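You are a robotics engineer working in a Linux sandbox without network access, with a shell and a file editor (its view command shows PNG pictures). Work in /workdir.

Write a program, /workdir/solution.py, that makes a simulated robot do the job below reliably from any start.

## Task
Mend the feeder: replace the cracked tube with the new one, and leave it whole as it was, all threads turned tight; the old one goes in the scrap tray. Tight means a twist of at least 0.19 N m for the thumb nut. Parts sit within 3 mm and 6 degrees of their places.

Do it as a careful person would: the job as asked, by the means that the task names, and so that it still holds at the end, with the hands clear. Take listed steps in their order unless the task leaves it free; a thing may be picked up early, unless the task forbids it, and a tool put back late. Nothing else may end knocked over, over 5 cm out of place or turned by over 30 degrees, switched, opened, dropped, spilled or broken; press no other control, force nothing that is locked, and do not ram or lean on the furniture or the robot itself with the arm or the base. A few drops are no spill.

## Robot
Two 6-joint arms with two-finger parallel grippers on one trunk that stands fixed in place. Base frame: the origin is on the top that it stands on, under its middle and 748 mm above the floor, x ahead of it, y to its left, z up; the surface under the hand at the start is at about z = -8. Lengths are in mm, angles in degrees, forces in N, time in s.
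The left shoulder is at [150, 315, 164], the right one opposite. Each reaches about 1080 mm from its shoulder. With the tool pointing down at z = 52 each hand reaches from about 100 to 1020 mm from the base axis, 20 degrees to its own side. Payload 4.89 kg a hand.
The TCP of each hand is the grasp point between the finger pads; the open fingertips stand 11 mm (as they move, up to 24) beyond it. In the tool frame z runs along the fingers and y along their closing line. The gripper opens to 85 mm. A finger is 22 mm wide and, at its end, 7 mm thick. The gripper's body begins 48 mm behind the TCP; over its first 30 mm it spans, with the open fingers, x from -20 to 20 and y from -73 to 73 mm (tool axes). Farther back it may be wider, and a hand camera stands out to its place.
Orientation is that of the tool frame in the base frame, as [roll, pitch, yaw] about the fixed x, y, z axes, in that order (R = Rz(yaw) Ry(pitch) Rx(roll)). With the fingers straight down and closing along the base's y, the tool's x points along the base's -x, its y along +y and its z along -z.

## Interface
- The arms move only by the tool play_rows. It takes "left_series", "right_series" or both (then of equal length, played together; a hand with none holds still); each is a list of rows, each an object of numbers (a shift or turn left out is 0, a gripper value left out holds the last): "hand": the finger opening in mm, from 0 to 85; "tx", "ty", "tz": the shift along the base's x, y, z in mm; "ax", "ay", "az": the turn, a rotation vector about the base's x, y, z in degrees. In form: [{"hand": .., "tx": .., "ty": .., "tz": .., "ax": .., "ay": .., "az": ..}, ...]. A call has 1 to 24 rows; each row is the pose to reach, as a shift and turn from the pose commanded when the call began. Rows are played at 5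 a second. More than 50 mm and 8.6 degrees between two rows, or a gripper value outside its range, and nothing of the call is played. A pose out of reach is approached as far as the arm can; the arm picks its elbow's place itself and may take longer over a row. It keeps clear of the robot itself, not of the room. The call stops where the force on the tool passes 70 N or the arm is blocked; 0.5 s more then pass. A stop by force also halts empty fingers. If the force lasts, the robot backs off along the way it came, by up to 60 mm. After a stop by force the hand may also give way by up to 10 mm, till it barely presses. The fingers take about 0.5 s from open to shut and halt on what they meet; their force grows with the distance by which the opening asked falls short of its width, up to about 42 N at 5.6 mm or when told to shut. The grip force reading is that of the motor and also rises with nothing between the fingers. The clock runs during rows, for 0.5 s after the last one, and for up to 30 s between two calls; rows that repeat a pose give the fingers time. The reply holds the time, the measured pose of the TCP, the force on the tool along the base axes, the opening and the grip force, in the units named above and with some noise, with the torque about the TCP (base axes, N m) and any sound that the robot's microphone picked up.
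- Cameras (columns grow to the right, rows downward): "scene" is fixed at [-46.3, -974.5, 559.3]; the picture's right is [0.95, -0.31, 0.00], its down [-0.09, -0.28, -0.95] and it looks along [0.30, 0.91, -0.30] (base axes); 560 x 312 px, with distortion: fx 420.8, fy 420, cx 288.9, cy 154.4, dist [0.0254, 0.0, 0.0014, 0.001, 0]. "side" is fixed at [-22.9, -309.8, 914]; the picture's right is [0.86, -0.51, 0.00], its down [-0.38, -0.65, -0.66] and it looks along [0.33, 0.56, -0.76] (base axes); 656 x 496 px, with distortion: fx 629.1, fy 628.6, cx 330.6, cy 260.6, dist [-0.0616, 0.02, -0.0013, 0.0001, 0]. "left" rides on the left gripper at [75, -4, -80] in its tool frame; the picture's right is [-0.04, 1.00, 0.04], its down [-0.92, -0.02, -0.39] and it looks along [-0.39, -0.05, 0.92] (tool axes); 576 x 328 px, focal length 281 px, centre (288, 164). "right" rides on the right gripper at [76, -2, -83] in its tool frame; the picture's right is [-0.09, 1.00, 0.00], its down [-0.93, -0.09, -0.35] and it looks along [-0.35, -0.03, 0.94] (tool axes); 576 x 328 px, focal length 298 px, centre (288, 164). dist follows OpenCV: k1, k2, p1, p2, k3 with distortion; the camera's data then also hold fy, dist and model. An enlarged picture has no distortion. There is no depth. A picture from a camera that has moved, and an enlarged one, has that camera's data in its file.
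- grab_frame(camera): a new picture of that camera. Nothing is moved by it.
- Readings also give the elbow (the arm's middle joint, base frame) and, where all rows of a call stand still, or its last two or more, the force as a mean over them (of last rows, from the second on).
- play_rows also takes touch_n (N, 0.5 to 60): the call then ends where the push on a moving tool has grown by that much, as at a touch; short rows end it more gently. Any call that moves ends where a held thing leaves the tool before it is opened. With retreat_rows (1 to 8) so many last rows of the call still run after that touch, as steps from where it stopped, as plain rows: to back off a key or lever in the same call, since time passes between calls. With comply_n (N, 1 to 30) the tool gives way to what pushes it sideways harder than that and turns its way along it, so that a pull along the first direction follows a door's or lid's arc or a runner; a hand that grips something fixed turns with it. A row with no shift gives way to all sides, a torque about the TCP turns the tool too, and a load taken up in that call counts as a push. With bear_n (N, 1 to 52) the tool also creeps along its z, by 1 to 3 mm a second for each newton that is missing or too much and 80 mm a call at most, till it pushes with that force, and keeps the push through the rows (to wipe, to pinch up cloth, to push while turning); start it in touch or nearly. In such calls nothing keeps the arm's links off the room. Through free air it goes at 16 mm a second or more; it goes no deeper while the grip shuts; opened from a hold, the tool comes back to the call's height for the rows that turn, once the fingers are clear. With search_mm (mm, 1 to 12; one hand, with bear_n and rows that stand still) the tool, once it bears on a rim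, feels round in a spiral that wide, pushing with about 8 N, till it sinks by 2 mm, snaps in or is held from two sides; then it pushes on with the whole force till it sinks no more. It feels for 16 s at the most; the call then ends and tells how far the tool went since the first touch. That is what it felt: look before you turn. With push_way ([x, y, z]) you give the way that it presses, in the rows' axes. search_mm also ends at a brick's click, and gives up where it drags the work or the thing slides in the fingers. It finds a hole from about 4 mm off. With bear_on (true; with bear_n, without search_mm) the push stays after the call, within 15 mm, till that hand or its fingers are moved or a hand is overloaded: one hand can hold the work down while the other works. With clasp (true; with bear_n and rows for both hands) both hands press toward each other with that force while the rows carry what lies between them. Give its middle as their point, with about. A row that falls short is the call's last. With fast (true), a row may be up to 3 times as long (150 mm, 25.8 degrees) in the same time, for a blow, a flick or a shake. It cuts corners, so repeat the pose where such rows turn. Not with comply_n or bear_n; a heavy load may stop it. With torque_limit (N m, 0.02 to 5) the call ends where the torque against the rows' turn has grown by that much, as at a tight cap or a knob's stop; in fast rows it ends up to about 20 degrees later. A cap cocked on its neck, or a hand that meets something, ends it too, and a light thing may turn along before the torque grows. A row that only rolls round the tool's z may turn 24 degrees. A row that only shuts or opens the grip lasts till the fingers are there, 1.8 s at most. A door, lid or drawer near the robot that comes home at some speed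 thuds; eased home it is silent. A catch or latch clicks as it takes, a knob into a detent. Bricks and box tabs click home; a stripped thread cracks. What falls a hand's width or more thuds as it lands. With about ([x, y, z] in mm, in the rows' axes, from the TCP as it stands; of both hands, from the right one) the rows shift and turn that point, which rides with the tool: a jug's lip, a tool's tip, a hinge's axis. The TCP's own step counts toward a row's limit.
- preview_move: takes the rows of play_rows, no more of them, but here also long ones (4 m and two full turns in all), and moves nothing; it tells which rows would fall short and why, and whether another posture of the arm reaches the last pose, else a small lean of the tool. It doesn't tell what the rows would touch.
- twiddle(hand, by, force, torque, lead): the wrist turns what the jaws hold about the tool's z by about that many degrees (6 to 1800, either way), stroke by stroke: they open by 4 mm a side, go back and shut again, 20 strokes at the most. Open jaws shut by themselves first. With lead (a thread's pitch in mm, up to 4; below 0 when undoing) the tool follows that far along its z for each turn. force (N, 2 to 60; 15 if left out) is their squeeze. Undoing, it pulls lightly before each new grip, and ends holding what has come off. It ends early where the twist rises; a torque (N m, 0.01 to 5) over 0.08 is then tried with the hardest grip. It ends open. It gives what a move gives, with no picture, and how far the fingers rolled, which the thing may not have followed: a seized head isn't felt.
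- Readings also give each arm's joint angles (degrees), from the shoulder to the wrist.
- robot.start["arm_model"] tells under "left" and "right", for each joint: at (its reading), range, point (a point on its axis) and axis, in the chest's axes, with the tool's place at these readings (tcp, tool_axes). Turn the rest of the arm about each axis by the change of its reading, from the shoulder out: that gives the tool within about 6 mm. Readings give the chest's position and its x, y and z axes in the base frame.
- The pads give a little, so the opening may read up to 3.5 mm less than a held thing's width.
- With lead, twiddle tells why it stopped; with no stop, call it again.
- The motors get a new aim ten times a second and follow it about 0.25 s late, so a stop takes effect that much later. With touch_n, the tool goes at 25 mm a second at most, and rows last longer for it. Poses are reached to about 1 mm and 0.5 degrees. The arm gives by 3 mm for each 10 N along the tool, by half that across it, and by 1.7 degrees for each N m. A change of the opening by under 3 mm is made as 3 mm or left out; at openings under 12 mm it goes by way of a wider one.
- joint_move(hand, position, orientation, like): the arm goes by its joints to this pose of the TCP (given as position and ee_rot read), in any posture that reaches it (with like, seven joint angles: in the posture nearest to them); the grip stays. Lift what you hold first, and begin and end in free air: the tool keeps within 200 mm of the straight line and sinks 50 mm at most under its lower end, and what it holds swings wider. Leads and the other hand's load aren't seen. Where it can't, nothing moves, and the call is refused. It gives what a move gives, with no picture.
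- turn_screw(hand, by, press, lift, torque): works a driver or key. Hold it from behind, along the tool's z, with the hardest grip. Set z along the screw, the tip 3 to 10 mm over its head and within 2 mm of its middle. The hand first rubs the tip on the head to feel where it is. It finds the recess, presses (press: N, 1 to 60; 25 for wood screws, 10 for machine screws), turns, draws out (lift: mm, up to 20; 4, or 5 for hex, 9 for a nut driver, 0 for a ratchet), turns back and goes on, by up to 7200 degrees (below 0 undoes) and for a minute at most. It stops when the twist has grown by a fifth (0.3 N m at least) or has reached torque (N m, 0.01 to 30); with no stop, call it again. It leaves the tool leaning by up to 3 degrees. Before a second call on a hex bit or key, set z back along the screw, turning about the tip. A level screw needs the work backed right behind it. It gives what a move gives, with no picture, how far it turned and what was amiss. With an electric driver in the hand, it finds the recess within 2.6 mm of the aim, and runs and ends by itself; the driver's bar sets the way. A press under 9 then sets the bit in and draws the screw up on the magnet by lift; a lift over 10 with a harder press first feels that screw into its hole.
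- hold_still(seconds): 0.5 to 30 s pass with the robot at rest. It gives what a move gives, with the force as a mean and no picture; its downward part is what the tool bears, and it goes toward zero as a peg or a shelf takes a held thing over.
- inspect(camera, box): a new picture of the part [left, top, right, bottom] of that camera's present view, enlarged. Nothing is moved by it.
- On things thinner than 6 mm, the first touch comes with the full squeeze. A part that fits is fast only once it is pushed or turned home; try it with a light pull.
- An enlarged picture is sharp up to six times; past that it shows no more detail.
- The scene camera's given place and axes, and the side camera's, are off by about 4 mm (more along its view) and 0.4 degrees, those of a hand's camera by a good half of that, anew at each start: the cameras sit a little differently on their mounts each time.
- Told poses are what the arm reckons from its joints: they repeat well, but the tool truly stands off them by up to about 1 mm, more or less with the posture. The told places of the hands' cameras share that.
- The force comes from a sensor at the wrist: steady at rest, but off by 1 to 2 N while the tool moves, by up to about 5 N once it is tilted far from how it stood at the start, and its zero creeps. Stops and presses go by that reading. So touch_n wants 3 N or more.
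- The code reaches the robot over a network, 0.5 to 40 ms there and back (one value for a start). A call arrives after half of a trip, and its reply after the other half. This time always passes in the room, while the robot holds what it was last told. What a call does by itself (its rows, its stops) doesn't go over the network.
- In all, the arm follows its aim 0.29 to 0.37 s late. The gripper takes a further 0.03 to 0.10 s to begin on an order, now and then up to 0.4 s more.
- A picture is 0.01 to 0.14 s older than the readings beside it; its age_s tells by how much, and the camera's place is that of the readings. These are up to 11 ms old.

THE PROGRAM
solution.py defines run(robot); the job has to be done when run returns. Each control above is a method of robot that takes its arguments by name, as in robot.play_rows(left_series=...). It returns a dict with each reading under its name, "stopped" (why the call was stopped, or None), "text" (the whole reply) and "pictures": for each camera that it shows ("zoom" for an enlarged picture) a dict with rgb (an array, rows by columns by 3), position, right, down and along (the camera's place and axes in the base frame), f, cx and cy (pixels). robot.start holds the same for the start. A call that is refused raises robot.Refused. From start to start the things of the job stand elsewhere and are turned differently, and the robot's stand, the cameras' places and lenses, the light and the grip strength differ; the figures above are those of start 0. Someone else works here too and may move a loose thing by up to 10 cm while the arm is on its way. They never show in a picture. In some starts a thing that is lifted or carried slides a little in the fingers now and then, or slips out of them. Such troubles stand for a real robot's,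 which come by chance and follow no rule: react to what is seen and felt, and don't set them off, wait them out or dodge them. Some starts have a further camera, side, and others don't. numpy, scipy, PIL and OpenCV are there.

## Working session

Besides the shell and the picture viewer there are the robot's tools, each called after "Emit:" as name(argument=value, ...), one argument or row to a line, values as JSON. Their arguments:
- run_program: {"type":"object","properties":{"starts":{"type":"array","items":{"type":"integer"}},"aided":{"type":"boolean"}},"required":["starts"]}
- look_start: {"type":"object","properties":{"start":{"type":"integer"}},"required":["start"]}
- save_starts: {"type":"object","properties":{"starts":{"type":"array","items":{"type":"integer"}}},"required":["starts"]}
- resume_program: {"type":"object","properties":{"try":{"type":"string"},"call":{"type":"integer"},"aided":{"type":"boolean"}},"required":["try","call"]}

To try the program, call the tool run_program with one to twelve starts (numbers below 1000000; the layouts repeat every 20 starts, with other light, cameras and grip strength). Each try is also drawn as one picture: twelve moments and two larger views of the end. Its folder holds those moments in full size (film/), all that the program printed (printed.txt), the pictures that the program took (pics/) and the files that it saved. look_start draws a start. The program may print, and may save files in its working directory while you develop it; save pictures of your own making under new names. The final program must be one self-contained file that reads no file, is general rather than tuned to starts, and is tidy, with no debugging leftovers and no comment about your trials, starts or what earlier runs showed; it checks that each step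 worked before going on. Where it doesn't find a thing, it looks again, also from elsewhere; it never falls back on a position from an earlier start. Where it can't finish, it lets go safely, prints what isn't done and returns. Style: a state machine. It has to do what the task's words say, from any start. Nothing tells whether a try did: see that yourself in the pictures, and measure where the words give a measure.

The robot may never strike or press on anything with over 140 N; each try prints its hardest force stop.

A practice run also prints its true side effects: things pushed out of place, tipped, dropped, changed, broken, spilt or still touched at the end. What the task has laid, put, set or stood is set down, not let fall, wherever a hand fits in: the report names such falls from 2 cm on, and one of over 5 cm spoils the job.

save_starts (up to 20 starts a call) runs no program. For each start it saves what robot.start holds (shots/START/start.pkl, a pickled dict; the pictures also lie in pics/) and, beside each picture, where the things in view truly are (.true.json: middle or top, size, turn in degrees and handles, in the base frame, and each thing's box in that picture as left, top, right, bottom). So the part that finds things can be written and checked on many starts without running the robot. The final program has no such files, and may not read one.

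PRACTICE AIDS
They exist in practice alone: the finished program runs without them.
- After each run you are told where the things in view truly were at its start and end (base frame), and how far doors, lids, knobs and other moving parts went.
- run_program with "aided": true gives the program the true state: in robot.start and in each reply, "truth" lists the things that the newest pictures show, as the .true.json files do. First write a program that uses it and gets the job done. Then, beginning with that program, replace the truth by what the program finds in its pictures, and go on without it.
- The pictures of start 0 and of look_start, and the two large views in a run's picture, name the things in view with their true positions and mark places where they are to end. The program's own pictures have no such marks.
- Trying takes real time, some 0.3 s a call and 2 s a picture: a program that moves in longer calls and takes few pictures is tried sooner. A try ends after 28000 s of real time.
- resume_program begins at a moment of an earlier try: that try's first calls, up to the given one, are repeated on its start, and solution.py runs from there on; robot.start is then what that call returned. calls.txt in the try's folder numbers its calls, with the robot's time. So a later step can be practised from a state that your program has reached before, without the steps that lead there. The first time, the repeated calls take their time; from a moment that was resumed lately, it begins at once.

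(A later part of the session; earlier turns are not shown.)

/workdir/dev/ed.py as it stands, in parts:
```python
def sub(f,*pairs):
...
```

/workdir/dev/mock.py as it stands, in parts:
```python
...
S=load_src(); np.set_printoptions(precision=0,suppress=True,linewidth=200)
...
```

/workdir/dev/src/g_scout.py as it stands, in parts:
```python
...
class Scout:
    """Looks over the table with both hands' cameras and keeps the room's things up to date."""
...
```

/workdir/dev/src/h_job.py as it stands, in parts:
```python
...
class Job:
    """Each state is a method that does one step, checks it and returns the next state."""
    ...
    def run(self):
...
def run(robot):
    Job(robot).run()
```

```bash
cd /workdir/dev && cat src/g_scout.py; cat hooks.py drop.py build.sh
```

```text
# ------------------------------------------------------------ finding things

TABLE_AREA = (-80, 520, -480, 600)
TABLE_TILES = grid((70, 370), (-300, 60, 420))
SURE = 0.62  # the support from which a thing counts as seen


class Scout:
    """Looks over the table with both hands' cameras and keeps the room's things up to date."""

    def __init__(self, room):
        self.room, self.arms, self.things = room, room.arms, room.things

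    def view(self, arm, points=None):
        links = np.concatenate([MAST] + [each.balls(each.pose) for each in self.arms])
        links = links[np.linalg.norm(links[:, :3] - arm.tcp, axis=1) > 160]
        return View(arm.picture(points), arm.tcp, arm.axes, arm.gap, arm.mount, links)

    def travel(self, arm, goal, gap=None, held=None):
        for pose in self.room.route(arm, arm.unwound(goal[None])[0], max(gap or 0, arm.gap), held):
            arm.move(pose, 30 if held else 40, gap)

    def overview(self, area):
        return [self.view(arm, grid(area[:2], area[2:], [self.room.table])) for arm in self.arms]

    def man_lookouts(self):
        for arm in self.arms:
            if not arm.stands_at(arm.lookout):
                arm.move(arm.lookout)

    def viewpoints(self):
        """Bring the cameras to one viewpoint after another, beginning at their lookouts."""
        yield
        for shift, arm in product(((60, 120, 0, 0, -15), (60, -150, 0, 0, -15), (0, 0, 0, 0, 15)), self.arms):
            arm.move(arm.lookout + np.multiply(shift, [1, arm.inward, 1, 1, 1]))
            yield
            arm.move(arm.lookout)

    def seek(self, name, attempt):
        """Make an attempt at finding a thing from each viewpoint in turn."""
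        found = next(filter(None, (attempt() for _ in self.viewpoints())), None)
        self.man_lookouts()
        if not found:
            raise Trouble(f"the {name} is nowhere to be seen")
        self.things[name] = found

    def align_cameras(self):
        """Turn each camera that is not calibrated so that it sees the feeder where that is known to be."""
        feeder = self.things["feeder"]
        for arm in (arm for arm in self.arms if not arm.calibrated):
            view = self.view(arm, feeder.hull(30))
            sureness, seen = sight(view, feeder, reach=16)
            if sureness > 0.5:
                spin = np.degrees(np.cross(unit(seen.middle - view.eye), unit(feeder.middle - view.eye)))
                arm.mount = arm.mount + np.r_[0, 0, 0, spin @ arm.axes]

    def closely(self, thing):
        """The support for a thing in enlarged pictures, and where they show it."""
        others = self.room.others(thing.name)
        arms = sorted(self.arms, key=lambda arm: not arm.calibrated)
        sightings = []
        for arm in arms:
            sightings.append(sight(self.view(arm, thing.hull(20)), thing, others))
            if sightings[-1][0] > 0.75:
                break
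        return max(sightings, key=lambda sighting: sighting[0])

    def examine(self, guess):
        """The same for a part that may lie in any way; this takes both cameras."""
        views = [self.view(arm, guess.hull(25)) for arm in self.arms]
        leans = range(0, 91 if guess.shape.reversible else 181, 30)
        ways = [way.moved(guess.middle * [1, 1, 0]) for way in resting(guess.name, self.room.table, guess.scale, leans)]
        sureness, part = likeliest(views, ways, grid(span(16, 2), span(16, 2), (0, 5)), self.room.others(guess.name))
        rise = part.bottom - self.room.ground(part.middle)
        return (sureness - 0.05) * (abs(rise) < 10), part.moved(-rise * UP)

    def candidates(self, views, guesses, area, step, height=0.0):
        """The best matches in an area, among the spots that are free at a height over the table."""
        skip = [guesses[0].name]
        return search(views, guesses, area, step, lambda spots: self.room.bareness(spots, skip, height) > 6)[:4]

    def find_feeder(self, parts, scales):
        views = self.overview(TABLE_AREA)
        guesses = [standing("feeder", self.room.table * UP, 0, scale, parts) for scale in scales]
        for guess in self.candidates(views, guesses, TABLE_AREA, 8):
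            feeder, mounts = register(views, (0, 1), guess, (7, 5, 4, 2.5, 1.5))
            if support(views, feeder) > SURE:
                for arm, mount in zip(self.arms, mounts):
                    arm.mount = arm.mount if arm.calibrated else mount
                return feeder

    def find_fixture(self, name, views, yaws, scales, area):
        """Find the leaflet or the tray, whose yaw and size are not known."""
        guesses = [standing(name, self.room.table * UP, yaw, scale) for yaw, scale in product(yaws, scales)]
        others = self.room.others(name)
        fits = [refine(views, guess, 12 * LEVEL, [6 * UP], 0.06, others, (7, 5, 4, 2.5, 1.5))
                for guess in self.candidates(views, guesses, area, 9)]
        return surest((support(views, thing, others), thing) for thing in fits)

    def find_leaflet(self):
        return self.find_fixture("leaflet", [self.view(arm) for arm in self.arms],
                                 span(35, 5), (0.96, 1.02, 1.08), (260, 620, -360, 360))

    def find_tray(self):
        return self.find_fixture("tray", self.overview(TABLE_AREA), span(40, 10), (1.0, 1.12), TABLE_AREA)

    def find_standing(self, name):
        guesses = resting(name, self.room.table, self.things["feeder"].scale, [0])
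        return surest(map(self.closely, self.candidates(self.overview(TABLE_AREA), guesses, TABLE_AREA, 4)))

    def find_fallen(self, name, near):
        """Find a part however it lies, looking round a place first and then farther and farther off."""
        guesses = resting(name, self.room.table, self.things["feeder"].scale, SHAPES[name].leans)
        tiles = sorted(TABLE_TILES, key=lambda tile: level_distance(tile, near))
        for (x, y), half in [(near[:2], 110)] + [(tile, 180) for tile in tiles]:
            area = (x - half, x + half, y - half, y + half)
            found = surest(map(self.examine, self.candidates(self.overview(area), guesses, area, 4, 14)))
            if found:
                return found

    def discover(self):
        """Find all the things of the job as they stand at the beginning."""
        self.seek("feeder", lambda: self.find_feeder(FOUND_ORDER, (1.0, 1.1)))
        self.room.table = self.things["feeder"].at[2]
        self.seek("leaflet", self.find_leaflet)
        self.seek("tray", self.find_tray)
        self.seek("new tube", lambda: self.find_standing("new tube")
                  or self.find_fallen("new tube", self.things["feeder"].at))
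        self.room.depth = max(400, *(thing.at[0] + 110 for thing in self.room.others("leaflet")))

    def find_again(self, name):
        lost = self.things[name]
        if name == "feeder":
            self.seek(name, lambda: self.find_feeder(lost.parts, [lost.scale]))
            self.things[name] = lost.moved((self.things[name].at - lost.at) * [1, 1, 0])
        elif name == "tray":
            self.seek(name, self.find_tray)
        else:
            self.seek(name, lambda: self.find_fallen(name, lost.middle))

    def in_place(self, name):
        """Whether a thing is where it was, or so near to it that it is found at once."""
        sureness, seen = self.closely(self.things[name])
        if sureness > SURE and level_distance(seen.at, self.things[name].at) > 8:
            self.things[name] = seen
        return sureness > SURE


def surest(sightings):
    """The best supported thing, if that is enough; the search ends at a beyond-doubt one."""
    best, found = SURE, None
    for sureness, thing in sightings:
        if sureness > best:
            best, found = sureness, thing
        if best > 0.8:
            break
    return found




# ---- development hooks (not part of the final program)
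import pickle as _pk, sys as _sys, traceback as _tb
np.set_printoptions(precision=1, suppress=True, linewidth=200)
_D = dict(n=0, calls=0, clock=0, truth={}, f=None)
def _log(*a):
    if _D['f'] is None: _D['f'] = open('log.txt', 'w')
    print(*a, file=_D['f'], flush=True)
class _Robot:
    def __init__(s, r): s._r = r; s.start = r.start; s.Refused = r.Refused
    def __getattr__(s, k):
        def call(**kw):
            rep = getattr(s._r, k)(**kw); _D['calls'] += 1; _D['clock'] = rep.get('clock', _D['clock']); _D['rep'] = rep
            if k != 'play_rows':
                _D['truth'] = {t['name']: t for t in rep.get('truth') or [] if 'centre' in t}
            return rep
        return call
_TN = {'feeder': 'feeder dish', 'collar': 'perch collar', 'ring': 'top ring', 'roof': 'feeder roof', 'nut': 'thumb nut', 'tray': 'scrap tray'}
def _tr(name):
    t = _D['truth'].get(_TN.get(name, name))
    return f"TRUE {t['centre']} yaw {t['yaw']} tilt {t['tilt']}" if t else ''
def _b(t): return f"{t.name} mid {t.middle} lean {t.lean:.1f} yaw {t.yaw:.0f}"
def _wrap(owner, name, after=None, before=None):
    g = globals(); f = getattr(owner, name) if owner else g[name]
    def w(*a, **k):
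        if before: before(*a, **k)
        try: r = f(*a, **k)
        except Exception as e:
            _log('  !!', name, repr(e)[:150]); raise
        if after: after(r, *a, **k)
        return r
    w.__name__ = name
    setattr(owner, name, w) if owner else g.__setitem__(name, w)
def _view(v, sc, arm, points=None):
    _D['n'] += 1; v.n = _D['n']; job = _D['job']
    pic = {k: x for k, x in v.picture.items() if k != 'rgb'}
    th = list(sc.things.values()) + ([job.part] if job.held else [])
    _pk.dump(dict(pic=pic, png=cv2.imencode('.png', np.asarray(v.picture['rgb']))[1], tcp=v.tcp, axes=v.tool, gap=v.gap, mount=arm.mount, links=v.links,
                  side=arm.side, truth=_D['truth'], things=[(t.name, t.at, t.axes, t.scale, t.parts) for t in th]), _D['vf']); _D['vf'].flush()
def _rows(r, arm, shifts, gap=None, **o):
    fr = _sys._getframe(2); names = []
    while fr and len(names) < 8:
        names.append(fr.f_code.co_name); fr = fr.f_back
    names = [n for n in names if n not in ('w', 'play', 'move', 'run', '<listcomp>')][:2]
    _log(f"    r#{_D['calls']} t{_D['clock']:.0f} {arm.side[0]} {'<'.join(names)} n{len(shifts)} {arm.pose} g{arm.gap} F{arm.load} M{arm.twist:.2f}", (r or '')[:40], _D['rep'].get('heard') or '')
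_wrap(Scout, 'view', _view); _wrap(Arm, 'play_shifts', _rows)
_wrap(None, 'sight', lambda r, v, t, *a, **k: _log(f"  sight v{v.n} {r[0]:.2f} {_b(r[1])} moved {r[1].middle - t.middle}", _tr(t.name)))
_wrap(None, 'register', lambda r, vs, *a: _log("  register", [(v.n, round(support([v], r[0]), 2)) for v in vs], r[0].at, round(r[0].scale, 3), np.round(r[1], 2).tolist(), _tr('feeder')))
_wrap(Scout, 'seek', lambda r, s, n, a: _log("  found", _b(s.things[n]), round(s.things[n].scale, 3), _tr(n)))
_wrap(None, 'sight_on_rod', lambda r, v, f, n: _log(f"  onrod v{v.n} {r[0]:.2f} {_b(r[1])}", _tr(n)))
_wrap(Job, 'gauge', lambda r, j: _log(f"  gauge v{_D['n']} {_b(j.part)} change(tool) {j.held.middle - _D['h'].middle}", _tr(j.name)), lambda j: _D.__setitem__('h', j.held))
_wrap(Job, 'seated', lambda r, j, p: p.lean > 0.01 and _log(f"  seated {r} {p.name} off {p.middle - j.feeder.seat_of(p.name).middle} lean {p.lean:.1f} rod {j.feeder.at}", _tr(p.name)))
for _s in 'start review choose calibrate aim pick lift put_aside scrap mount leave_mounted unscrew screw tighten recover give_up'.split():
    _wrap(Job, _s, before=lambda j, _s=_s: _log(f"STATE {_s} {j.name} #{_D['calls']} t{_D['clock']:.0f}"))
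_wrap(Room, 'transfer', lambda r, room, arm, part, *a: _log("  plan", arm.side, part.name, r and (r.grip, r.place, round(r.yaw))))
def run(robot):
    _D['vf'] = open('views.pkl', 'wb'); _D['job'] = job = Job(_Robot(robot))
    try: job.run()
    except Exception: _log(_tb.format_exc()); print(_tb.format_exc()[-600:])
    print('end', _D['clock'], _D['calls'], _D['n'])

# ---- forced drops
_X = dict(done=set(), left=None, rng=None, key=None)
_call0 = _Robot.__getattr__
def _ga(s, k):
    f = _call0(s, k)
    if k != 'play_rows': return f
    def call(**kw):
        j = _D['job']
        if _X['rng'] is None: _X['rng'] = np.random.default_rng(int(abs(s.start['left_position'][0] * 1000 + s.start['pictures']['left']['f'] * 77)) + SEED)
        names = []; fr = _sys._getframe(1)
        while fr: names.append(fr.f_code.co_name); fr = fr.f_back
        key = (j.name, j.errand and j.errand.__name__)
        if j.held and key not in _X['done'] and {'lift', 'put_aside', 'scrap', 'mount'} & set(names) and 'free_hand' not in names:
            if _X['key'] != key:
                _X['key'] = key; _X['left'] = int(_X['rng'].uniform(3, 38)) if _X['rng'].random() < CHANCE(*key) else 10 ** 6
            side = j.arm.side + '_series'; rows = kw[side]
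            if _X['left'] < len(rows):
                _X['done'].add(key); rows[_X['left']]['hand'] = min(85.0, j.arm.gap + 14)
                z = j.part.middle + [rows[_X['left']][c] for c in ('tx', 'ty', 'tz')]
                f(**kw); rep = f(**{side: [{'hand': j.arm.gap - 8}, {}, {}]})
                _log(f"DROP {key} at {z}"); _X['last'] = (j.name, z)
                return rep
            _X['left'] -= len(rows)
        return f(**kw)
    return call
_Robot.__getattr__ = _ga
_fa = Scout.find_again
def _find_again(s, lost):
    t = None
    for arm in s.arms:
        s.view(arm); t = _D['truth'].get(_TN.get(lost.name, lost.name)) or t
    at = _X.get('last', (0, np.zeros(3)))[1]; f = s.things.get('feeder', lost).at
    msg = f"{lost.name[:5]} h{at[2]:.0f} r{level_distance(at, f):.0f}>" + (f"d{level_distance(t['centre'], at):.0f} r{level_distance(t['centre'], f):.0f} z{t['centre'][2] - s.room.table:.0f} t{t['tilt']}" if t else 'gone')
    if t:
        for arm in s.arms: s.view(arm, np.array(t['centre']) + 55 * BALL)
    _log('LANDED', msg, f"v{_D['n']}")
    try:
        _fa(s, lost); g = s.things[lost.name]
        print(msg, f"seen {g.lean:.0f} e{np.linalg.norm(g.middle - t['centre']) if t else -1:.0f}")
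    except Trouble:
        print(msg, 'UNSEEN')
        if not SKIP: raise
Scout.find_again = _find_again
_ne = Job.next_errand
def _next(j):
    name, errand = _ne(j)
    if SKIP:
        _X[name] = _X.get(name, 0) + 1
        if errand == j.mount or name == 'cracked tube' and (name not in j.things and name not in j.feeder.parts or _X[name] > 5): j.reviewed = True; return 'nut', None
        if _X[name] > 5 and name in j.things: print('skip', name); del j.things[name]; return _next(j)
    return name, errand
Job.next_errand = _next
MOST_TROUBLES = 30
#!/bin/sh
# build.sh [dev]
cd /workdir && cat dev/src/*.py > solution.py && [ "$1" = dev ] && cat dev/hooks.py >> solution.py; python3 -m py_compile solution.py && wc -l solution.py
```

```bash
cd /workdir/dev && sed -n 1,270p src/h_job.py
```

```text
# ------------------------------------------------------------- state machine

THREAD_PITCH = 1.0
THREAD_START = 166.6  # height of the nut's foot where it meets the thread, at scale 1
SNUG, TIGHT_ENOUGH, TIGHT = 0.08, 0.23, 0.36
NUT_PRESS = 5.0
PECKS = [np.zeros(3)] + sorted(level_shifts(5.3, 1.3), key=lambda shift: np.hypot(shift[0] / 1.8, shift[1]))[:27]
STATIONS = ((-90, 0, 290), (-45, 40, 150), (45, 40, 150), (90, 0, 290))  # yaw, tilt and height by the feeder
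MOST_TROUBLES, MOST_REPEATS = 16, 4


class Job:
    """Each state is a method that does one step, checks it and returns the next state."""

    def __init__(self, robot):
        self.robot = robot
        self.arms = [Arm(robot, side) for side in ("right", "left")]
        self.room = Room(self.arms)
        self.things = self.room.things
        self.scout = Scout(self.room)
        self.arm = None          # the arm at work; the other one is parked
        self.name = None         # the part that is being handled
        self.errand = None       # the state that delivers it
        self.plan = None
        self.held = None         # the part in the tool frame, while it is in the fingers
        self.lost = set()        # the things that have to be found again
        self.handled = set()     # the parts that have been gripped so far
        self.tight = False
        self.reviewed = False    # whether nothing was handled since the last look over the table

    def run(self):
        state, troubles = self.start, []
        while state:
            try:
                state = state()
            except (Trouble, self.robot.Refused) as trouble:
                print(f"{state.__name__}: {trouble}")
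                troubles.append((self.name, str(trouble)))
                hopeless = len(troubles) >= MOST_TROUBLES or troubles.count(troubles[-1]) >= MOST_REPEATS
                state = self.give_up if hopeless else self.recover

    # States that look and decide.

    def start(self):
        """Raise both hands to where their cameras see the whole table."""
        for arm in self.arms:
            arm.move(at_height(arm.pose, max(arm.pose[2], 430)) - [25, 0, 0, 0, 0])
        self.scout.man_lookouts()
        self.things.clear()
        self.scout.discover()
        self.arm = min(self.arms, key=lambda arm: level_distance(arm.base, self.feeder.at))
        return self.choose

    def review(self):
        """Check from above that all things are where they should be, and find those that are not."""
        rod = self.feeder.at
        self.look_from_above()
        if "feeder" in self.lost or not self.scout.in_place("feeder"):
            self.scout.find_again("feeder")
            self.lost.discard("feeder")
        self.scout.align_cameras()
        for thing in self.room.others("feeder", "leaflet"):
            if thing.name not in self.lost and not self.scout.in_place(thing.name):
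                self.lost.add(thing.name)
        for name in sorted(self.lost):
            if level_distance(self.things[name].middle, rod) > 45 or not self.found_on_rod(name):
                self.look_from_above()
                self.scout.find_again(name)
            self.lost.remove(name)
        self.reviewed = True
        return self.choose

    def choose(self):
        """Decide which part goes where next, and plan how."""
        if self.lost:
            return self.review
        self.attach()
        self.name, self.errand = self.next_errand()
        if not self.errand:
            return None if self.reviewed else self.review
        if self.name in self.feeder.parts:
            self.detach()
        grips, goals = grip_poses(self.part), self.goals()
        for margin, arm in product(MARGINS, sorted(self.arms, key=lambda arm: arm is not self.arm)):
            self.plan = self.room.transfer(arm, self.part, grips, goals, margin)
            if self.plan:
                self.employ(arm)
                return self.calibrate if not arm.calibrated else self.aim if self.errand == self.mount else self.pick
        raise Trouble(f"neither arm has room to move the {self.name}")

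    def calibrate(self):
        """Look at the feeder from several sides to learn how the hand's camera really sits."""
        self.attach()
        arm, feeder = self.arm, self.feeder
        views = [self.scout.view(arm, feeder.hull(15)), *self.circle_feeder(STATIONS)]
        _, feeder = best_match(views, [feeder], grid(span(8, 2), span(8, 2), span(12, 2)), 2)
        feeder, (mount,) = register(views, [0] * len(views), feeder, (10, 8, 6, 4, 2.5, 1.5))
        if min(support([view], feeder) for view in views) < 0.5:
            raise Trouble("the pictures of the feeder do not agree")
        if "collar" not in self.handled:
            rest = replace(feeder, parts=tuple(name for name in feeder.parts if name != "collar"))
            feeder = max((feeder.moved(rotation=spin * UP) for spin in span(90, 1.5)),
                         key=lambda turned: support(views, turned.seat_of("collar"), [rest]))
        arm.mount, arm.calibrated = mount, True
        self.things.update({name: thing.moved((feeder.at[2] - self.room.table) * UP)
                            for name, thing in self.things.items()})
        self.things.update({name: replace(thing, scale=feeder.scale)
                            for name, thing in self.things.items() if thing.shape.width})
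        self.things["feeder"], self.room.table = feeder, feeder.at[2]
        return self.choose

    def aim(self):
        """With the hand still empty, see the rod from where the next part will come."""
        plan = self.plan
        pose = standing_poses(self.part, plan.grip[None], plan.place, plan.yaw - plan.grip[3])[0]
        self.scout.travel(self.arm, backed_off(pose), opening(self.part))
        return self.pick if self.inspect_feeder() else self.choose

    # States that move a part.

    def pick(self):
        """Look at the part from close by, then grip it."""
        arm, planned = self.arm, self.plan.grip
        seated = self.seated(self.part)
        turning = self.name == "nut" and self.on_rod(self.part)
        if turning:
            way = 1 if self.errand == self.screw else -1
            planned[3] += way * arm.roll_left(planned, way)
        self.scout.travel(arm, backed_off(planned), opening(self.part))
        for reach in (12, 40):
            view = self.scout.view(arm, self.part.hull(reach + 10))
            sureness, part = sight(view, self.part, self.room.others(self.name), reach)
            if sureness > SURE:
                break
        else:
            self.lost.add(self.name)
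            raise Trouble(f"the {self.name} is not where it was")
        self.things[self.name] = part
        if seated:
            as_found = self.name == "collar" and "collar" not in self.handled
            self.things["feeder"] = replace(self.feeder, at=np.r_[part.at[:2], self.room.table],
                                            axes=part.axes if as_found else self.feeder.axes)
        grips = arm.unwound(grip_poses(part))
        grip = grips[np.abs(grips - planned)[:, 3:].sum(1).argmin()]
        grip[3] = planned[3] if turning else grip[3]
        if np.abs(grip - planned).max() > 10:
            return self.choose
        if arm.feel(grip):
            self.room.failed_grips.append(grip)
            raise Trouble(f"the hand met something on its way to the {self.name}")
        self.take_hold(part)
        return self.screw if self.errand == self.screw else self.unscrew if turning else self.lift

    def lift(self):
        """Raise the part off the rod or the table."""
        arm = self.arm
        start = arm.pose
        if arm.feel(raised(start, 8), 4, 10):
            arm.move(start)
            self.release()
            raise Trouble(f"the {self.name} is stuck")
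        top = self.rod_top + 16 if self.on_rod(self.part) else self.room.table + 33
        arm.move(raised(arm.pose, max(top - self.part.bottom, 0)), 12)
        return self.errand

    def put_aside(self):
        self.carry_over(self.plan.place + STAND_OFF * UP)
        self.set_down(self.plan.place)
        return self.choose

    def scrap(self):
        self.carry_over(self.plan.place + STAND_OFF * UP)
        self.confirm("tray")
        self.set_down(self.plan.place)
        return self.choose

    def mount(self):
        """Lower the part over the rod; where it catches, try a little aside or as the rod pushes it."""
        arm, seat = self.arm, self.feeder.seat_of(self.name).at
        if self.name == "nut":
            self.plan.yaw += arm.roll_left(np.r_[seat + 40 * UP, self.plan.yaw, 0], 1)
        self.carry_over(np.r_[seat[:2], self.rod_top + 18])
        self.confirm("feeder")
        entry = seat[2] + 6 if "tube" in self.name else self.rod_top
        home = self.feeder.point(THREAD_START)[2] if self.name == "nut" else seat[2]
        arm.zero()
        for peck in PECKS:
            self.gauge()
            spot = seat + turn(arm.pose[3] * UP) @ peck
            arm.feel(self.pose_for(np.r_[spot[:2], min(entry + 8, self.part.at[2])]))
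            push = arm.load * [1, 1, 0]
            if self.part.at[2] < entry and np.linalg.norm(push) > 2.5:
                arm.bear()
                arm.nudge(0.7 * unit(push))
                spot = seat = np.r_[self.part.at[:2], seat[2]]
            if arm.feel(self.pose_for(spot - 6 * UP), 3) and -3.5 < self.part.at[2] - home < 2.5:
                return self.screw if self.name == "nut" else self.leave_mounted
            arm.move(raised(arm.pose, 7))
        raise Trouble(f"the {self.name} does not go down to its seat")

    def leave_mounted(self):
        self.release()
        self.things[self.name] = self.feeder.seat_of(self.name)
        self.attach()
        self.tight &= self.inspect_feeder()
        return self.choose

    # States that turn the nut.

    def unscrew(self):
        """Loosen the nut by short strokes, then run it off the thread by whole ones."""
        arm = self.arm
        arm.bear(NUT_PRESS)
        for _ in range(6):
            self.turn_nut(12, 6)
            arm.bear()
            if self.turn_nut(3) > -SNUG:
                break
        else:
            self.turn_nut(-90, 6)
            raise Trouble("the nut does not come loose")
        for _ in range(16):
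            self.turn_nut(arm.roll_left(arm.pose, 1))
            if not self.threaded():
                return self.lift
            self.regrip(-1)
        raise Trouble("the nut does not come off")

    def screw(self):
        """Run the nut down until it is snug: by whole strokes at first, by short ones near the roof."""
        arm, misses = self.arm, 0
        seat = self.feeder.seat_of("nut").at
        for _ in range(200):
            room, near = arm.roll_left(arm.pose, -1), self.part.at[2] < seat[2] + 2.5
            if room > 70:
                arm.bear(NUT_PRESS)
                twist = self.turn_nut(-20) if near else self.turn_nut(-room, torque_limit=2 * SNUG)
                if twist > SNUG:
                    return self.tighten
            elif self.threaded():
                self.regrip(1)
            elif misses < 2:
                misses += 1
                self.turn_nut(arm.roll_left(arm.pose, 1))
            else:
                raise Trouble("the nut does not take the thread")
        raise Trouble("the nut does not run down")

    def tighten(self):
        """Turn the snug nut on by small steps, reading the twist after each."""
        arm = self.arm
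        for _ in range(3):
            twists = [0.0]
            while len(twists) < 30 and arm.roll_left(arm.pose, -1) > 3:
                twists.append(self.turn_nut(-3 if max(twists) < 0.2 else -2))
                if twists[-1] >= TIGHT or max(twists[:-6], default=0) >= TIGHT_ENOUGH:
                    self.tight = True
                    return self.leave_mounted
                if len(twists) > 8 and max(twists) < SNUG:
                    return self.screw
            self.regrip(1)
            arm.bear(NUT_PRESS)
        raise Trouble("the nut does not get tight")

    # States after a trouble.

    def recover(self):
        """Free the hand, then look the table over."""
        if not self.arm:
            return self.start
```

```bash
cd /workdir/dev && sed -n 270,530p src/h_job.py
```

```text
            return self.start
        self.free_hand()
        return self.review

    def give_up(self):
        """Leave the hands empty and clear, and tell what is not done."""
        for step in (self.free_hand, self.lower_in_place, self.withdraw) if self.arm else ():
            try:
                step()
            except (Trouble, self.robot.Refused) as trouble:
                print(f"{step.__name__}: {trouble}")
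        parts = self.feeder.parts if "feeder" in self.things else FOUND_ORDER
        undone = [f"the {name} is not mounted" for name in MENDED_ORDER if name not in parts]
        undone += ["the cracked tube is not in the tray"] * (not self.scrapped or "cracked tube" in self.lost)
        undone += ["the nut has not been tightened"] * (not self.tight)
        print("Not done:", "; ".join(undone or ["the last check"]))

    # What the states share.

    @property
    def feeder(self):
        return self.things["feeder"]

    @property
    def part(self):
        return self.held.riding_on(self.arm.tcp, self.arm.axes) if self.held else self.things[self.name]

    @property
    def rod_top(self):
        return self.feeder.point(SHAPES["dish"].height)[2]

    @property
    def scrapped(self):
        tray, tube = self.things.get("tray"), self.things.get("cracked tube")
        return bool(tray and tube and np.abs(tray.local(tube.middle)[:2]).max() < 42)

    def withdraw(self):
        if not self.arm.stands_at(self.arm.lookout):
            self.scout.travel(self.arm, self.arm.lookout, 85)

    def look_from_above(self):
        self.withdraw()
        self.scout.man_lookouts()

    def employ(self, arm):
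        """Make this the arm at work, and park the other."""
        if arm is not self.arm:
            self.withdraw()
        for other in self.arms:
            if other is not arm and not other.stands_at(other.park):
                other.move(other.park)
        if arm.stands_at(arm.park):
            arm.move(arm.lookout)
        self.arm, self.reviewed = arm, False

    def on_rod(self, part):
        return part.lean < 20 and level_distance(part.middle, self.feeder.at) < 20

    def next_errand(self):
        parts = self.feeder.parts
        for part in self.room.others("feeder", "leaflet", "tray", "cracked tube"):
            if part.lean > 1 or part.at[2] > self.room.table + 2:
                return part.name, self.put_aside
        if "cracked tube" in parts[:-1]:
            return parts[-1], self.put_aside
        if not self.scrapped:
            return "cracked tube", self.scrap
        if parts != MENDED_ORDER:
            return MENDED_ORDER[len(parts)], self.mount
        return "nut", None if self.tight else self.screw

    def goals(self):
        """Where the part may go, as (cost, place, spin), the best first."""
        part = self.part
        if self.errand == self.put_aside:
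            spots = self.room.free_spots(part)
            return sorted(((cost, spot, spin) for (cost, spot), spin in product(spots, (0, 45, -45, 90, -90, 180))),
                          key=lambda goal: goal[0] + 0.4 * abs(goal[2]))
        if self.errand == self.scrap:
            return [(0, self.things["tray"].at + 4 * UP, spin) for spin in range(0, 360, 30)]
        return [(40 * bool(spin), self.feeder.seat_of(self.name).at, self.feeder.yaw - part.yaw + spin)
                for spin in range(0, 360, part.shape.period or 30)]

    def belongs_on_top(self, name):
        parts = self.feeder.parts + (name,)
        return parts in (FOUND_ORDER[:len(parts)], MENDED_ORDER[:len(parts)])

    def attach(self):
        """Count a loose part that stands at its seat to the feeder."""
        for part in self.room.others():
            if self.belongs_on_top(part.name) and self.seated(part):
                self.things["feeder"] = replace(self.feeder, parts=self.feeder.parts + (part.name,))
                del self.things[part.name]

    def detach(self):
        """Count the feeder's top part as a loose one."""
        *below, top = self.feeder.parts
        self.things[top] = self.feeder.seat_of(top)
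        self.things["feeder"] = replace(self.feeder, parts=tuple(below))

    def seated(self, part):
        off = part.middle - self.feeder.seat_of(part.name).middle
        skew = wrap(part.yaw - self.feeder.yaw, part.shape.period) if part.shape.period else 0
        return np.hypot(*off[:2]) < 4 and abs(off[2]) < 3 and part.lean < 6 and abs(skew) < 3.5

    def circle_feeder(self, stations):
        """Pictures of the feeder, each from as near to its station as there is room."""
        arm, feeder = self.arm, self.feeder
        for yaw, tilt, height in stations:
            yaws = bearing(feeder.at - arm.base) + yaw + np.array(sorted(span(90, 10), key=abs))
            poses = arm.unwound(backed_off(poses_holding(np.zeros(3), feeder.point(60), yaws, tilt),
                                           (height - 60) * feeder.scale))
            for pose in poses[self.room.clearance(arm, poses, 85) > 15][:1]:
                self.scout.travel(arm, pose, 85)
                yield self.scout.view(arm, replace(feeder, parts=FOUND_ORDER).hull(10))

    def found_on_rod(self, name):
        """See from two sides whether a lost part is on the rod."""
        if not self.belongs_on_top(name):
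            return False
        self.employ(self.arm)
        views = [self.scout.view(self.arm, self.feeder.hull(15)), *self.circle_feeder(STATIONS[1:3])][-2:]
        seat = self.feeder.seat_of(name).at
        ways = [way.moved(seat * [1, 1, 0]) for way in resting(name, seat[2], self.feeder.scale, (0, 15))]
        sureness, part = likeliest(views, ways, grid(span(14, 2), span(14, 2), range(0, 10, 2)), [self.feeder])
        if sureness < SURE or part.bottom < seat[2] - 5:
            return False
        self.things[name] = part
        return True

    def confirm(self, name):
        """Check that the thing below the held part has not been moved."""
        thing = self.things[name]
        view = self.scout.view(self.arm, thing.hull(10))
        in_view = len(view.edges_of(thing, [self.part])[0]) > 25
        if in_view and sight(view, thing, [self.part], 6)[0] < 0.42:
            self.lost.add(name)
            raise Trouble(f"the {name} is not where it was")

    def inspect_feeder(self):
        """Measure where the rod stands, and tell whether the top part sits properly."""
        feeder = self.feeder
        view = self.scout.view(self.arm, feeder.hull(4))
        sureness, feeder = sight(view, feeder, self.room.others("feeder"))
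        if sureness < 0.45:
            self.lost.add("feeder")
            raise Trouble("the feeder is not where it was")
        dish = refine([view], feeder.seat_of("dish"), 2 * LEVEL, others=[replace(feeder, parts=feeder.parts[1:])])
        self.things["feeder"] = replace(feeder, at=dish.at)
        name = feeder.parts[-1]
        if name != "dish":
            self.detach()
            self.things[name] = sight_on_rod(view, self.feeder, name)[1].squared()
            self.attach()
        return name in self.feeder.parts

    def take_hold(self, part):
        arm = self.arm
        arm.grip(grip_width(part))
        if not -5 < arm.gap - grip_width(part) < 3:
            raise Trouble(f"the fingers did not close on the {self.name}")
        self.things.pop(self.name)
        self.handled.add(self.name)
        self.held = part.seen_from(arm.tcp, arm.axes)
        self.held = self.held.moved(self.held.middle * [0, -1, 0])

    def gauge(self):
        arm, part = self.arm, self.part
        self.held = in_fingers(self.scout.view(arm, part.hull(14)), part).seen_from(arm.tcp, arm.axes)

    def pose_for(self, place, yaw=None):
        """The tool pose that stands the held part upright at a place."""
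        spin = 0.0 if yaw is None else yaw - self.arm.pose[3]
        if yaw is None and self.errand == self.mount and self.part.shape.period:
            spin = wrap(self.feeder.yaw - self.part.yaw, 180)
        return standing_poses(self.part, self.arm.pose[None], place, spin)[0]

    def carry_over(self, place):
        self.scout.travel(self.arm, self.pose_for(place, self.plan.yaw), held=self.held)

    def set_down(self, place):
        self.gauge()
        self.arm.move(self.pose_for(place + STAND_OFF * UP))
        touched = self.arm.feel(self.pose_for(place - 15 * UP))
        part = self.part
        if not touched or part.bottom > place[2] + 15:
            self.room.failed_spots.append(place)
            raise Trouble(f"the {self.name} did not come down on a bare place")
        self.release()
        self.things[self.name] = standing(self.name, np.r_[part.at[:2], place[2]], part.yaw, part.scale)
        if part.lean > 10:
            self.lost.add(self.name)

    def let_go(self, gap):
        if self.name == "nut" and self.on_rod(self.part):
            self.arm.bear(0)
        self.things[self.name], self.held = self.part, None
        self.arm.set_gap(gap)

    def release(self):
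        self.let_go(opening(self.part))
        self.arm.move(backed_off(self.arm.pose), 20)

    def free_hand(self):
        """Put down what the fingers hold, or note that it is gone, and get clear of the things."""
        arm = self.arm
        if self.held and not arm.least_gap:
            self.lost.add(self.name)
            self.things[self.name], self.held = self.part.moved((self.room.table - self.part.bottom) * UP), None
        elif self.held and self.name == "nut" and self.on_rod(self.part) and self.threaded():
            self.release()
        elif self.held:
            self.errand = self.put_aside
            self.lift()
            plan = self.room.transfer(arm, self.part, arm.pose[None], self.goals(), 0)
            if not plan:
                raise Trouble(f"there is no place to put the {self.name} down")
            self.plan = plan
            self.put_aside()
        elif arm.least_gap:
            arm.set_gap(arm.least_gap + 28)
        if arm.tcp[2] < self.rod_top + 40:
            arm.move(backed_off(arm.pose), 15)

    def lower_in_place(self):
        if self.held and self.arm.feel(at_height(self.arm.pose, self.room.table)):
            self.release()

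    def turn_nut(self, angle, step=23.5, **limit):
        """Returns the twist that the turn met, counted toward tight."""
        stopped = self.arm.roll(angle, step, self.part.at, THREAD_PITCH, **limit)
        if stopped and not limit:
            raise Trouble(f"turning the nut was stopped: {stopped}")
        return limit["torque_limit"] if stopped else self.arm.twist

    def regrip(self, way):
        """Let the nut go, roll the wrist to the end of its range and grip again."""
        arm = self.arm
        self.let_go(grip_width(self.part) + 12)
        height = max(self.part.at[2], self.feeder.seat_of("nut").at[2])
        nut = self.things["nut"] = replace(self.part, at=np.r_[self.part.at[:2], height], axes=AXES)
        arm.roll(way * arm.roll_left(arm.pose, way), 23.5, arm.tcp)
        arm.move(np.r_[grip_poses(nut)[0, :3], arm.pose[3], 0])
        self.take_hold(nut)

    def threaded(self):
        """Pull lightly on the nut: while it is on the thread, it does not come along."""
        arm = self.arm
        arm.bear(0)
        height = arm.tcp[2]
        arm.nudge(3.5 * UP)
        fast = arm.tcp[2] < height + 1.5 or arm.load[2] < -3
        arm.nudge(-3.5 * UP)
        return fast


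def run(robot):
    Job(robot).run()
```

```bash
cd /workdir/dev && cat mock.py; ls; ls .. ; nproc
```

```text
from common import *
import time,sys
S=load_src(); np.set_printoptions(precision=0,suppress=True,linewidth=200)
class Rb:
    class Refused(Exception): pass
def play_shifts(a,shifts,gap=None,**o):
    sh=np.array(shifts,float); assert len(sh)<=24
    a.aim,a.aim_axes=a.aim+sh[-1,:3],S.turn(sh[-1,3:])@a.aim_axes
    g=a.gap if gap is None else gap
    if sys._getframe(3).f_code.co_name=='grip': g+=7
    a.read({a.side+'_'+k:v for k,v in dict(position=a.aim,ee_rot=S.Rotation.from_matrix(a.aim_axes).as_euler('xyz',degrees=True),finger_gap=g,contact_force=[0,0,0],moment=[0,0,0]).items()})
    a.robot.t+=0.5+0.2*len(sh)
S.Arm.play_shifts=play_shifts
def feel(a,goal,step=5,force=6):
    c=sys._getframe(1).f_code.co_name
    up=8 if c=='set_down' else 5 if step==3 else 0
    a.move(S.raised(goal,up),step); return up>0
S.Arm.feel=feel
S.Scout.view=lambda *a:None
def discover(sc):
    T=R.T; z=T['feeder dish']['foot_top_z'][0]; k=T['feeder dish']['size'][2]/171; L=T['leaflet']; y=T['scrap tray_top']
    j=lambda:np.r_[rng.uniform(-1,1,2)*JIT,0]
    sc.things.update(feeder=S.standing('feeder',[*T['feeder dish']['centre'][:2],z],0,k,S.FOUND_ORDER),
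      leaflet=S.standing('leaflet',np.r_[L['centre'][:2],z]-S.heading(np.array(L['yaw']+90))*L['size'][1]/2,L['yaw']+90,L['size'][0]/414),
      tray=S.standing('tray',[*y['top'][:2],z],y['yaw'],y['size'][0]/108))
    sc.things['new tube']=S.standing('new tube',[*T['new tube']['centre'][:2],z],0,k); sc.room.table=z
    if JIT:
        n=rng.choice(['feeder','tray','new tube'])
        for _ in range(100):
            t=sc.things[n].moved(j())
            if sc.room.bareness(t.at[None],[n])[0]>t.shape.radius*t.scale+15: sc.things[n]=t; break
S.Scout.discover=discover
S.Scout.closely=lambda s,t,*a:(1,t)
S.sight=lambda v,t,*a:(1,S.replace(t,axes=S.turn([0,0,R.yaw])) if t.name=='collar' and t.at[2]>30 else t)
S.best_match=lambda v,g,*a:(1,g[0]); S.register=lambda v,c,f,r:(R.note.append(f'cal{len(v)}') or f,[np.zeros(6)]); S.support=lambda v,t,*a:1-(t.name=='collar')*abs(S.wrap(t.yaw-R.yaw,180))
S.Job.gauge=lambda j:None; S.Job.inspect_feeder=lambda j:True
def spin(j):
    P=np.tile(j.arm.pose,(36,1)); P[:,3]=S.YAWS; P=j.arm.unwound(P); c=j.room.clearance(j.arm,P,40,skip=['nut'])
    c=c[np.abs(j.arm.posture(P)[2])<164].min()
    if c<10: R.note.append(f'SPIN{c:.0f}')
def unscrew(j): spin(j); j.turn_nut(j.arm.roll_left(j.arm.pose,1),23.5); return j.lift
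def screw(j): spin(j); j.tight=True; return j.leave_mounted
S.Job.unscrew=unscrew; S.Job.screw=screw
tr=S.Room.transfer
def transfer(room,arm,part,*a):
    p=tr(room,arm,part,*a)
    if p: R.plans.append((arm.side,p))
    if V: print('  ',arm.side,part.name,p and (p.grip,p.place,round(p.yaw)))
    R.note.append(arm.side[0]+('' if p else '-'+part.name[:3])); return p
S.Room.transfer=transfer
def terms(room,arm,poses,gap,skip,held=None):
    (near,middle,far),_,roll,slack=arm.posture(poses)
    hand=S.carried(S.gripper_balls(gap),poses); links=np.concatenate([near[:,3:],middle,far],1)
    other=next(o for o in room.arms if o is not arm); al=np.concatenate([links,hand],1)
    d={t.name[0].upper() if t.name in('feeder','leaflet','tray') else 'p':(t.distance(al[...,:3])-al[...,3]).min(1) for t in room.others(*skip)}
    d.update(g=np.minimum(room.gaps(hand,skip).min(1),room.gaps(links,skip).min(1)-8)+8.1,j=3*slack+4,r=3*(168-np.abs(roll))+3.9,m=S.ball_gap(al,S.MAST[None])-15,o=S.ball_gap(al,other.balls(other.park)[None])-15,s=S.ball_gap(np.concatenate([far[:,4:],hand],1),near)-15)
    return d
def why(j,part,P=None):
    room=j.room; top=j.rod_top+50
    for arm in j.arms:
        P=arm.unwound(S.grip_poses(S.replace(part,name='short tube') if part.name=='collar' else part,room.table)); out=[]
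        for st in (P,S.backed_off(P),P+np.maximum(top-P[:,2:3],70)*[0,0,1,0,0]):
            d=terms(room,arm,st,S.opening(part),[part.name]); k=list(d); v=np.array([d[q] for q in k]); c=room.clearance(arm,st,S.opening(part),skip=[part.name])
            out.append(''.join('.' if c[i]>=4 else k[v[:,i].argmin()] for i in range(len(P))))
        print('    ',arm.side[0],part.name[:3],part.at,round(part.yaw),' '.join(out))
IM=[]
sc0=S.Job.scrap
def draw(j):
    im=np.full((330,560,3),255,np.uint8); q=lambda p:(int(300-p[1]/2),int(280-p[0]/2))
    G=S.grid(560-2*np.arange(330),600-2*np.arange(560),[0]); im[(j.room.bareness(G)<1).reshape(330,560)]=200
    for t in j.room.others('leaflet','tray'):
        cv2.circle(im,q(t.at),int(t.shape.radius*t.scale/2),(0,120,0)); cv2.putText(im,t.name[:3],q(t.at),0,.4,(0,0,0))
    for side,p in R.plans:
        for a,y in((p.grip,p.grip[3]),(p.place,p.yaw)): p.grip[4] and cv2.line(im,q(a),q(a[:3]-150*S.heading(y)),(0,0,255) if side=='right' else (255,0,0))
    IM.append((im,str(s)))
def scrap(j): draw(j); return sc0(j)
S.Job.scrap=scrap
def stop(j):
    draw(j)
    if W and not j.held: why(j,j.part); j.errand==j.mount and why(j,j.feeder.seat_of(j.name))
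S.Job.recover=stop
W='w' in sys.argv and not sys.argv.remove('w')
JIT=float(sys.argv[1]); ss=[int(a) for a in sys.argv[2:]] or range(20); V=len(ss)==1
for s in ss:
    rng=np.random.default_rng(s); R=Rb(); R.start=start(s%20); R.T=truth(s%20); R.t=0; R.note=[]; R.plans=[]; t=time.time(); R.yaw=rng.uniform(0,180) if JIT else R.T['feeder dish']['yaw']
    j=S.Job(R); j.run()
    print(s,'sim',round(R.t),'cpu',round(time.time()-t),' '.join(R.note),flush=True)
sheet(IM,4,480)
_sol.py
build.sh
cf.py
common.py
drop.py
ed.py
ex.py
ex2.py
ex3.py
g1.py
g2.py
g3.py
g4.py
g5.py
g6.py
hooks.py
lg
lib0.py
m_left.png
m_right.png
m_scene.png
m_side.png
mock.py
mont.py
pk.py
reg.pkl
src
src_013
st.py
t.png
tw.py
tw2.py
vw.py
__pycache__
dev
pics
runs
shots
solution.py
start0
2
```

```bash
cd /workdir/dev && cat ex3.py; cat vw.py; cat lg; ls ../runs | tail -30
```

```text
from vw import *
import re,time,types
for run in sorted(glob.glob('/workdir/runs/'+sys.argv[1])):
    for l in open(run+'/log.txt'):
        m=re.match(r'LANDED (\w+) .*>d(\d+) r(\d+) z(\S+) t(\S+) v(\d+)',l)
        if not m or not 0<float(m[4])<40: continue
        name=[k for k in S.SHAPES if k.startswith(m[1])][0]; r=run.split('/')[-1]; n=int(m[6]); o=''
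        for ks in ((n+1,n+2),(n-3,n-2)):
            vs=[]
            for k,k0 in zip(ks,(n-3,n-2)):
                w=view(r,k0); f=w.things['feeder']; s,seen=S.sight(w,f,[],20); v=view(r,k)
                v.remount(v.mount+np.r_[0,0,0,np.degrees(np.cross(S.unit(seen.middle-w.eye),S.unit(f.middle-w.eye)))@w.tool]); vs.append(v)
            T=np.array((view(r,n).truth.get(name) or view(r,n-1).truth[name])['centre'])
            room=S.Room([types.SimpleNamespace(base=np.array([60,y,164])) for y in (-420,420)]); room.things.update(vs[0].things); room.table=f.at[2]
            area=(T[0]-130,T[0]+110,T[1]-100,T[1]+140) if ks[0]>n else S.TABLE_AREA
            if ks[0]>n and int(m[2])>100: continue
            t0=time.time(); c=S.search(vs,S.resting(name,f.at[2],f.scale,S.SHAPES[name].leans),area,4,lambda s:room.bareness(s,[name],12)>4)
            o+=f" | rank {[i for i,t in enumerate(c) if S.level_distance(t.middle,T)<15][:1]} {time.time()-t0:.0f}s"
        print(r[9:],name,'t',m[5],o)
from common import *
S=load_src(); np.set_printoptions(precision=2,suppress=True,linewidth=170)
TN={'feeder':'feeder dish','dish':'feeder dish','collar':'perch collar','ring':'top ring','roof':'feeder roof','nut':'thumb nut','tray':'scrap tray'}
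_C={}
def recs(run):
    if run not in _C:
        f=open(glob.glob(f'/workdir/runs/{run}/views.pkl')[0],'rb'); L=[None]
        try:
            while 1: L.append(pickle.load(f))
        except Exception: pass
        _C[run]=L
    return _C[run]
def view(run,n):
    d=recs(run)[n]; v=S.View({**d['pic'],'rgb':cv2.imdecode(d['png'],1)},d['tcp'],d['axes'],d['gap'],d['mount'],d['links'])
    v.things={t[0]:S.Body(*t) for t in d['things']}; v.truth={k:d['truth'][TN.get(k,k)] for k in list(S.SHAPES)+['feeder'] if TN.get(k,k) in d['truth']}; v.mount=d['mount']; v.side=d['side']; return v
if __name__=='__main__':
    cols,W=int(sys.argv[1]),int(sys.argv[2]); ims=[]
    for a in sys.argv[3:]:
        if 'start' in a: run=a; continue
        v=view(run,int(a.rstrip('p'))); ims.append(overlay(v,[] if a.endswith('p') else [t for t in v.things.values()],2,label=f'{run[4:]} v{a}'))
    sheet(ims,cols,W)
#!/bin/bash
# lg RUN FROM_CALL TO_CALL : log excerpt
awk -v a=$2 -v b=$3 '{if(match($0,/#[0-9]+/)) n=substr($0,RSTART+1,RLENGTH-1)+0; if(n>=a&&n<=b) print}' /workdir/runs/$1/log.txt | sed 's/  */ /g; s/\[ /[/g; s/ \]/]/g; s/ lean 0.0//; s/ tilt 0//; s/\.0\([],]\)/\1/g; s/stopped in row/STOP/; s/array//g; s/ (\(right\|left\) hand)//' | cut -c1-${4:-150}
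011_start44
011_start45
011_start46
011_start47
011_start48
011_start49
012_start40
012_start42
012_start44
012_start45
012_start47
012_start48
013_start41
013_start44
013_start50
013_start51
013_start52
013_start53
013_start54
013_start55
013_start56
013_start57
014_start0
014_start1
014_start13
014_start2
014_start3
014_start5
014_start7
014_start8
```

```bash
cd /workdir/dev && cat ed.py && python3 - <<'E'
from ed import sub
sub('mock.py',"up=8 if c=='set_down' else 5 if step==3 else 0","up=15 if c=='set_down' else (13 if J.name=='nut' else 6) if step==3 else 0",
 ",room.table)); out=[]",")); out=[]",
 "S.Scout.closely=lambda s,t,*a:(1,t)","S.Scout.closely=lambda s,t,*a:(1,t); S.Scout.align_cameras=lambda s:None; S.Job.confirm=lambda j,n:None",
 "j=S.Job(R); j.run()","J=j=S.Job(R); j.run()")
E
time python3 mock.py 0 2>&1 | tail -30
```

```text
def sub(f,*pairs):
    p='/workdir/dev/'+f; s=open(p).read()
    for a,b in zip(pairs[::2],pairs[1::2]):
        if isinstance(a,tuple):
            assert s.count(a[0])==1,(s.count(a[0]),a[0]); i=s.index(a[0]); j=s.index(a[1],i+len(a[0])); s=s[:i]+b+s[j:]
        else:
            assert s.count(a)==1,(s.count(a),a); s=s.replace(a,b)
    open(p,'w').write(s)
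Traceback (most recent call last):
  File "/workdir/dev/mock.py", line 86, in <module>
    J=j=S.Job(R); j.run()
                  ~~~~~^^
  File "/workdir/dev/_sol.py", line 1202, in run
    state = state()
  File "/workdir/dev/mock.py", line 76, in scrap
    def scrap(j): draw(j); return sc0(j)
                  ~~~~^^^
  File "/workdir/dev/mock.py", line 70, in draw
    G=S.grid(560-2*np.arange(330),600-2*np.arange(560),[0]); im[(j.room.bareness(G)<1).reshape(330,560)]=200
                                                                 ~~~~~~~~~~~~~~~^^^
TypeError: Room.bareness() missing 1 required positional argument: 'skip'
real	0m4.174s
user	0m4.169s
sys	0m0.140s
```

```bash
cd /workdir/dev && sed -i 's/bareness(G)/bareness(G,[])/' mock.py && time python3 mock.py 0 2>&1 | tail -30
```

```text
0 sim 328 cpu 6 l cal5 l l l l l l l l l l l l
1 sim 329 cpu 6 l cal5 l l l l l l l l l l l l
2 sim 330 cpu 6 l cal5 l l l l l l l l l l l l
3 sim 301 cpu 6 r cal5 r r r r r r r r r r r r
4 sim 365 cpu 7 l cal5 l l l l l l-cra r cal5 r r r r r r r
5 sim 311 cpu 5 r cal5 r r r r r r r r r r r r
6 sim 372 cpu 6 l cal5 l l l l l l-cra r cal5 r r r r r-rin l l l
7 sim 337 cpu 6 r cal4 r r r r r r r r r r r r
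8 sim 357 cpu 7 l cal5 l l l l l l-cra r-cra l-cra r-cra l l l l l l l
9 sim 354 cpu 7 r cal5 r r r r r r r r r r r r
10 sim 304 cpu 5 l cal4 l l l l l l l l l l l l
11 sim 340 cpu 6 r cal5 r r r r r r r r r r r r
12 sim 303 cpu 5 r cal5 r r r r r r r r r r r r
13 sim 312 cpu 7 l cal5 l l l l l l l l l l l l
14 sim 309 cpu 6 l cal5 l l l l l l l l l l l l
15 sim 308 cpu 6 l cal5 l l l l l l l l l l l l
16 sim 343 cpu 6 l cal5 l l l l l l l l l l l l
17 sim 314 cpu 6 r cal5 r r r r r r r r r r r r
18 sim 368 cpu 7 l cal5 l l l l l l l l l l l l
19 sim 315 cpu 5 r cal5 r r r r r r r r r r r r
real	2m2.253s
user	2m3.703s
sys	0m1.507s
```

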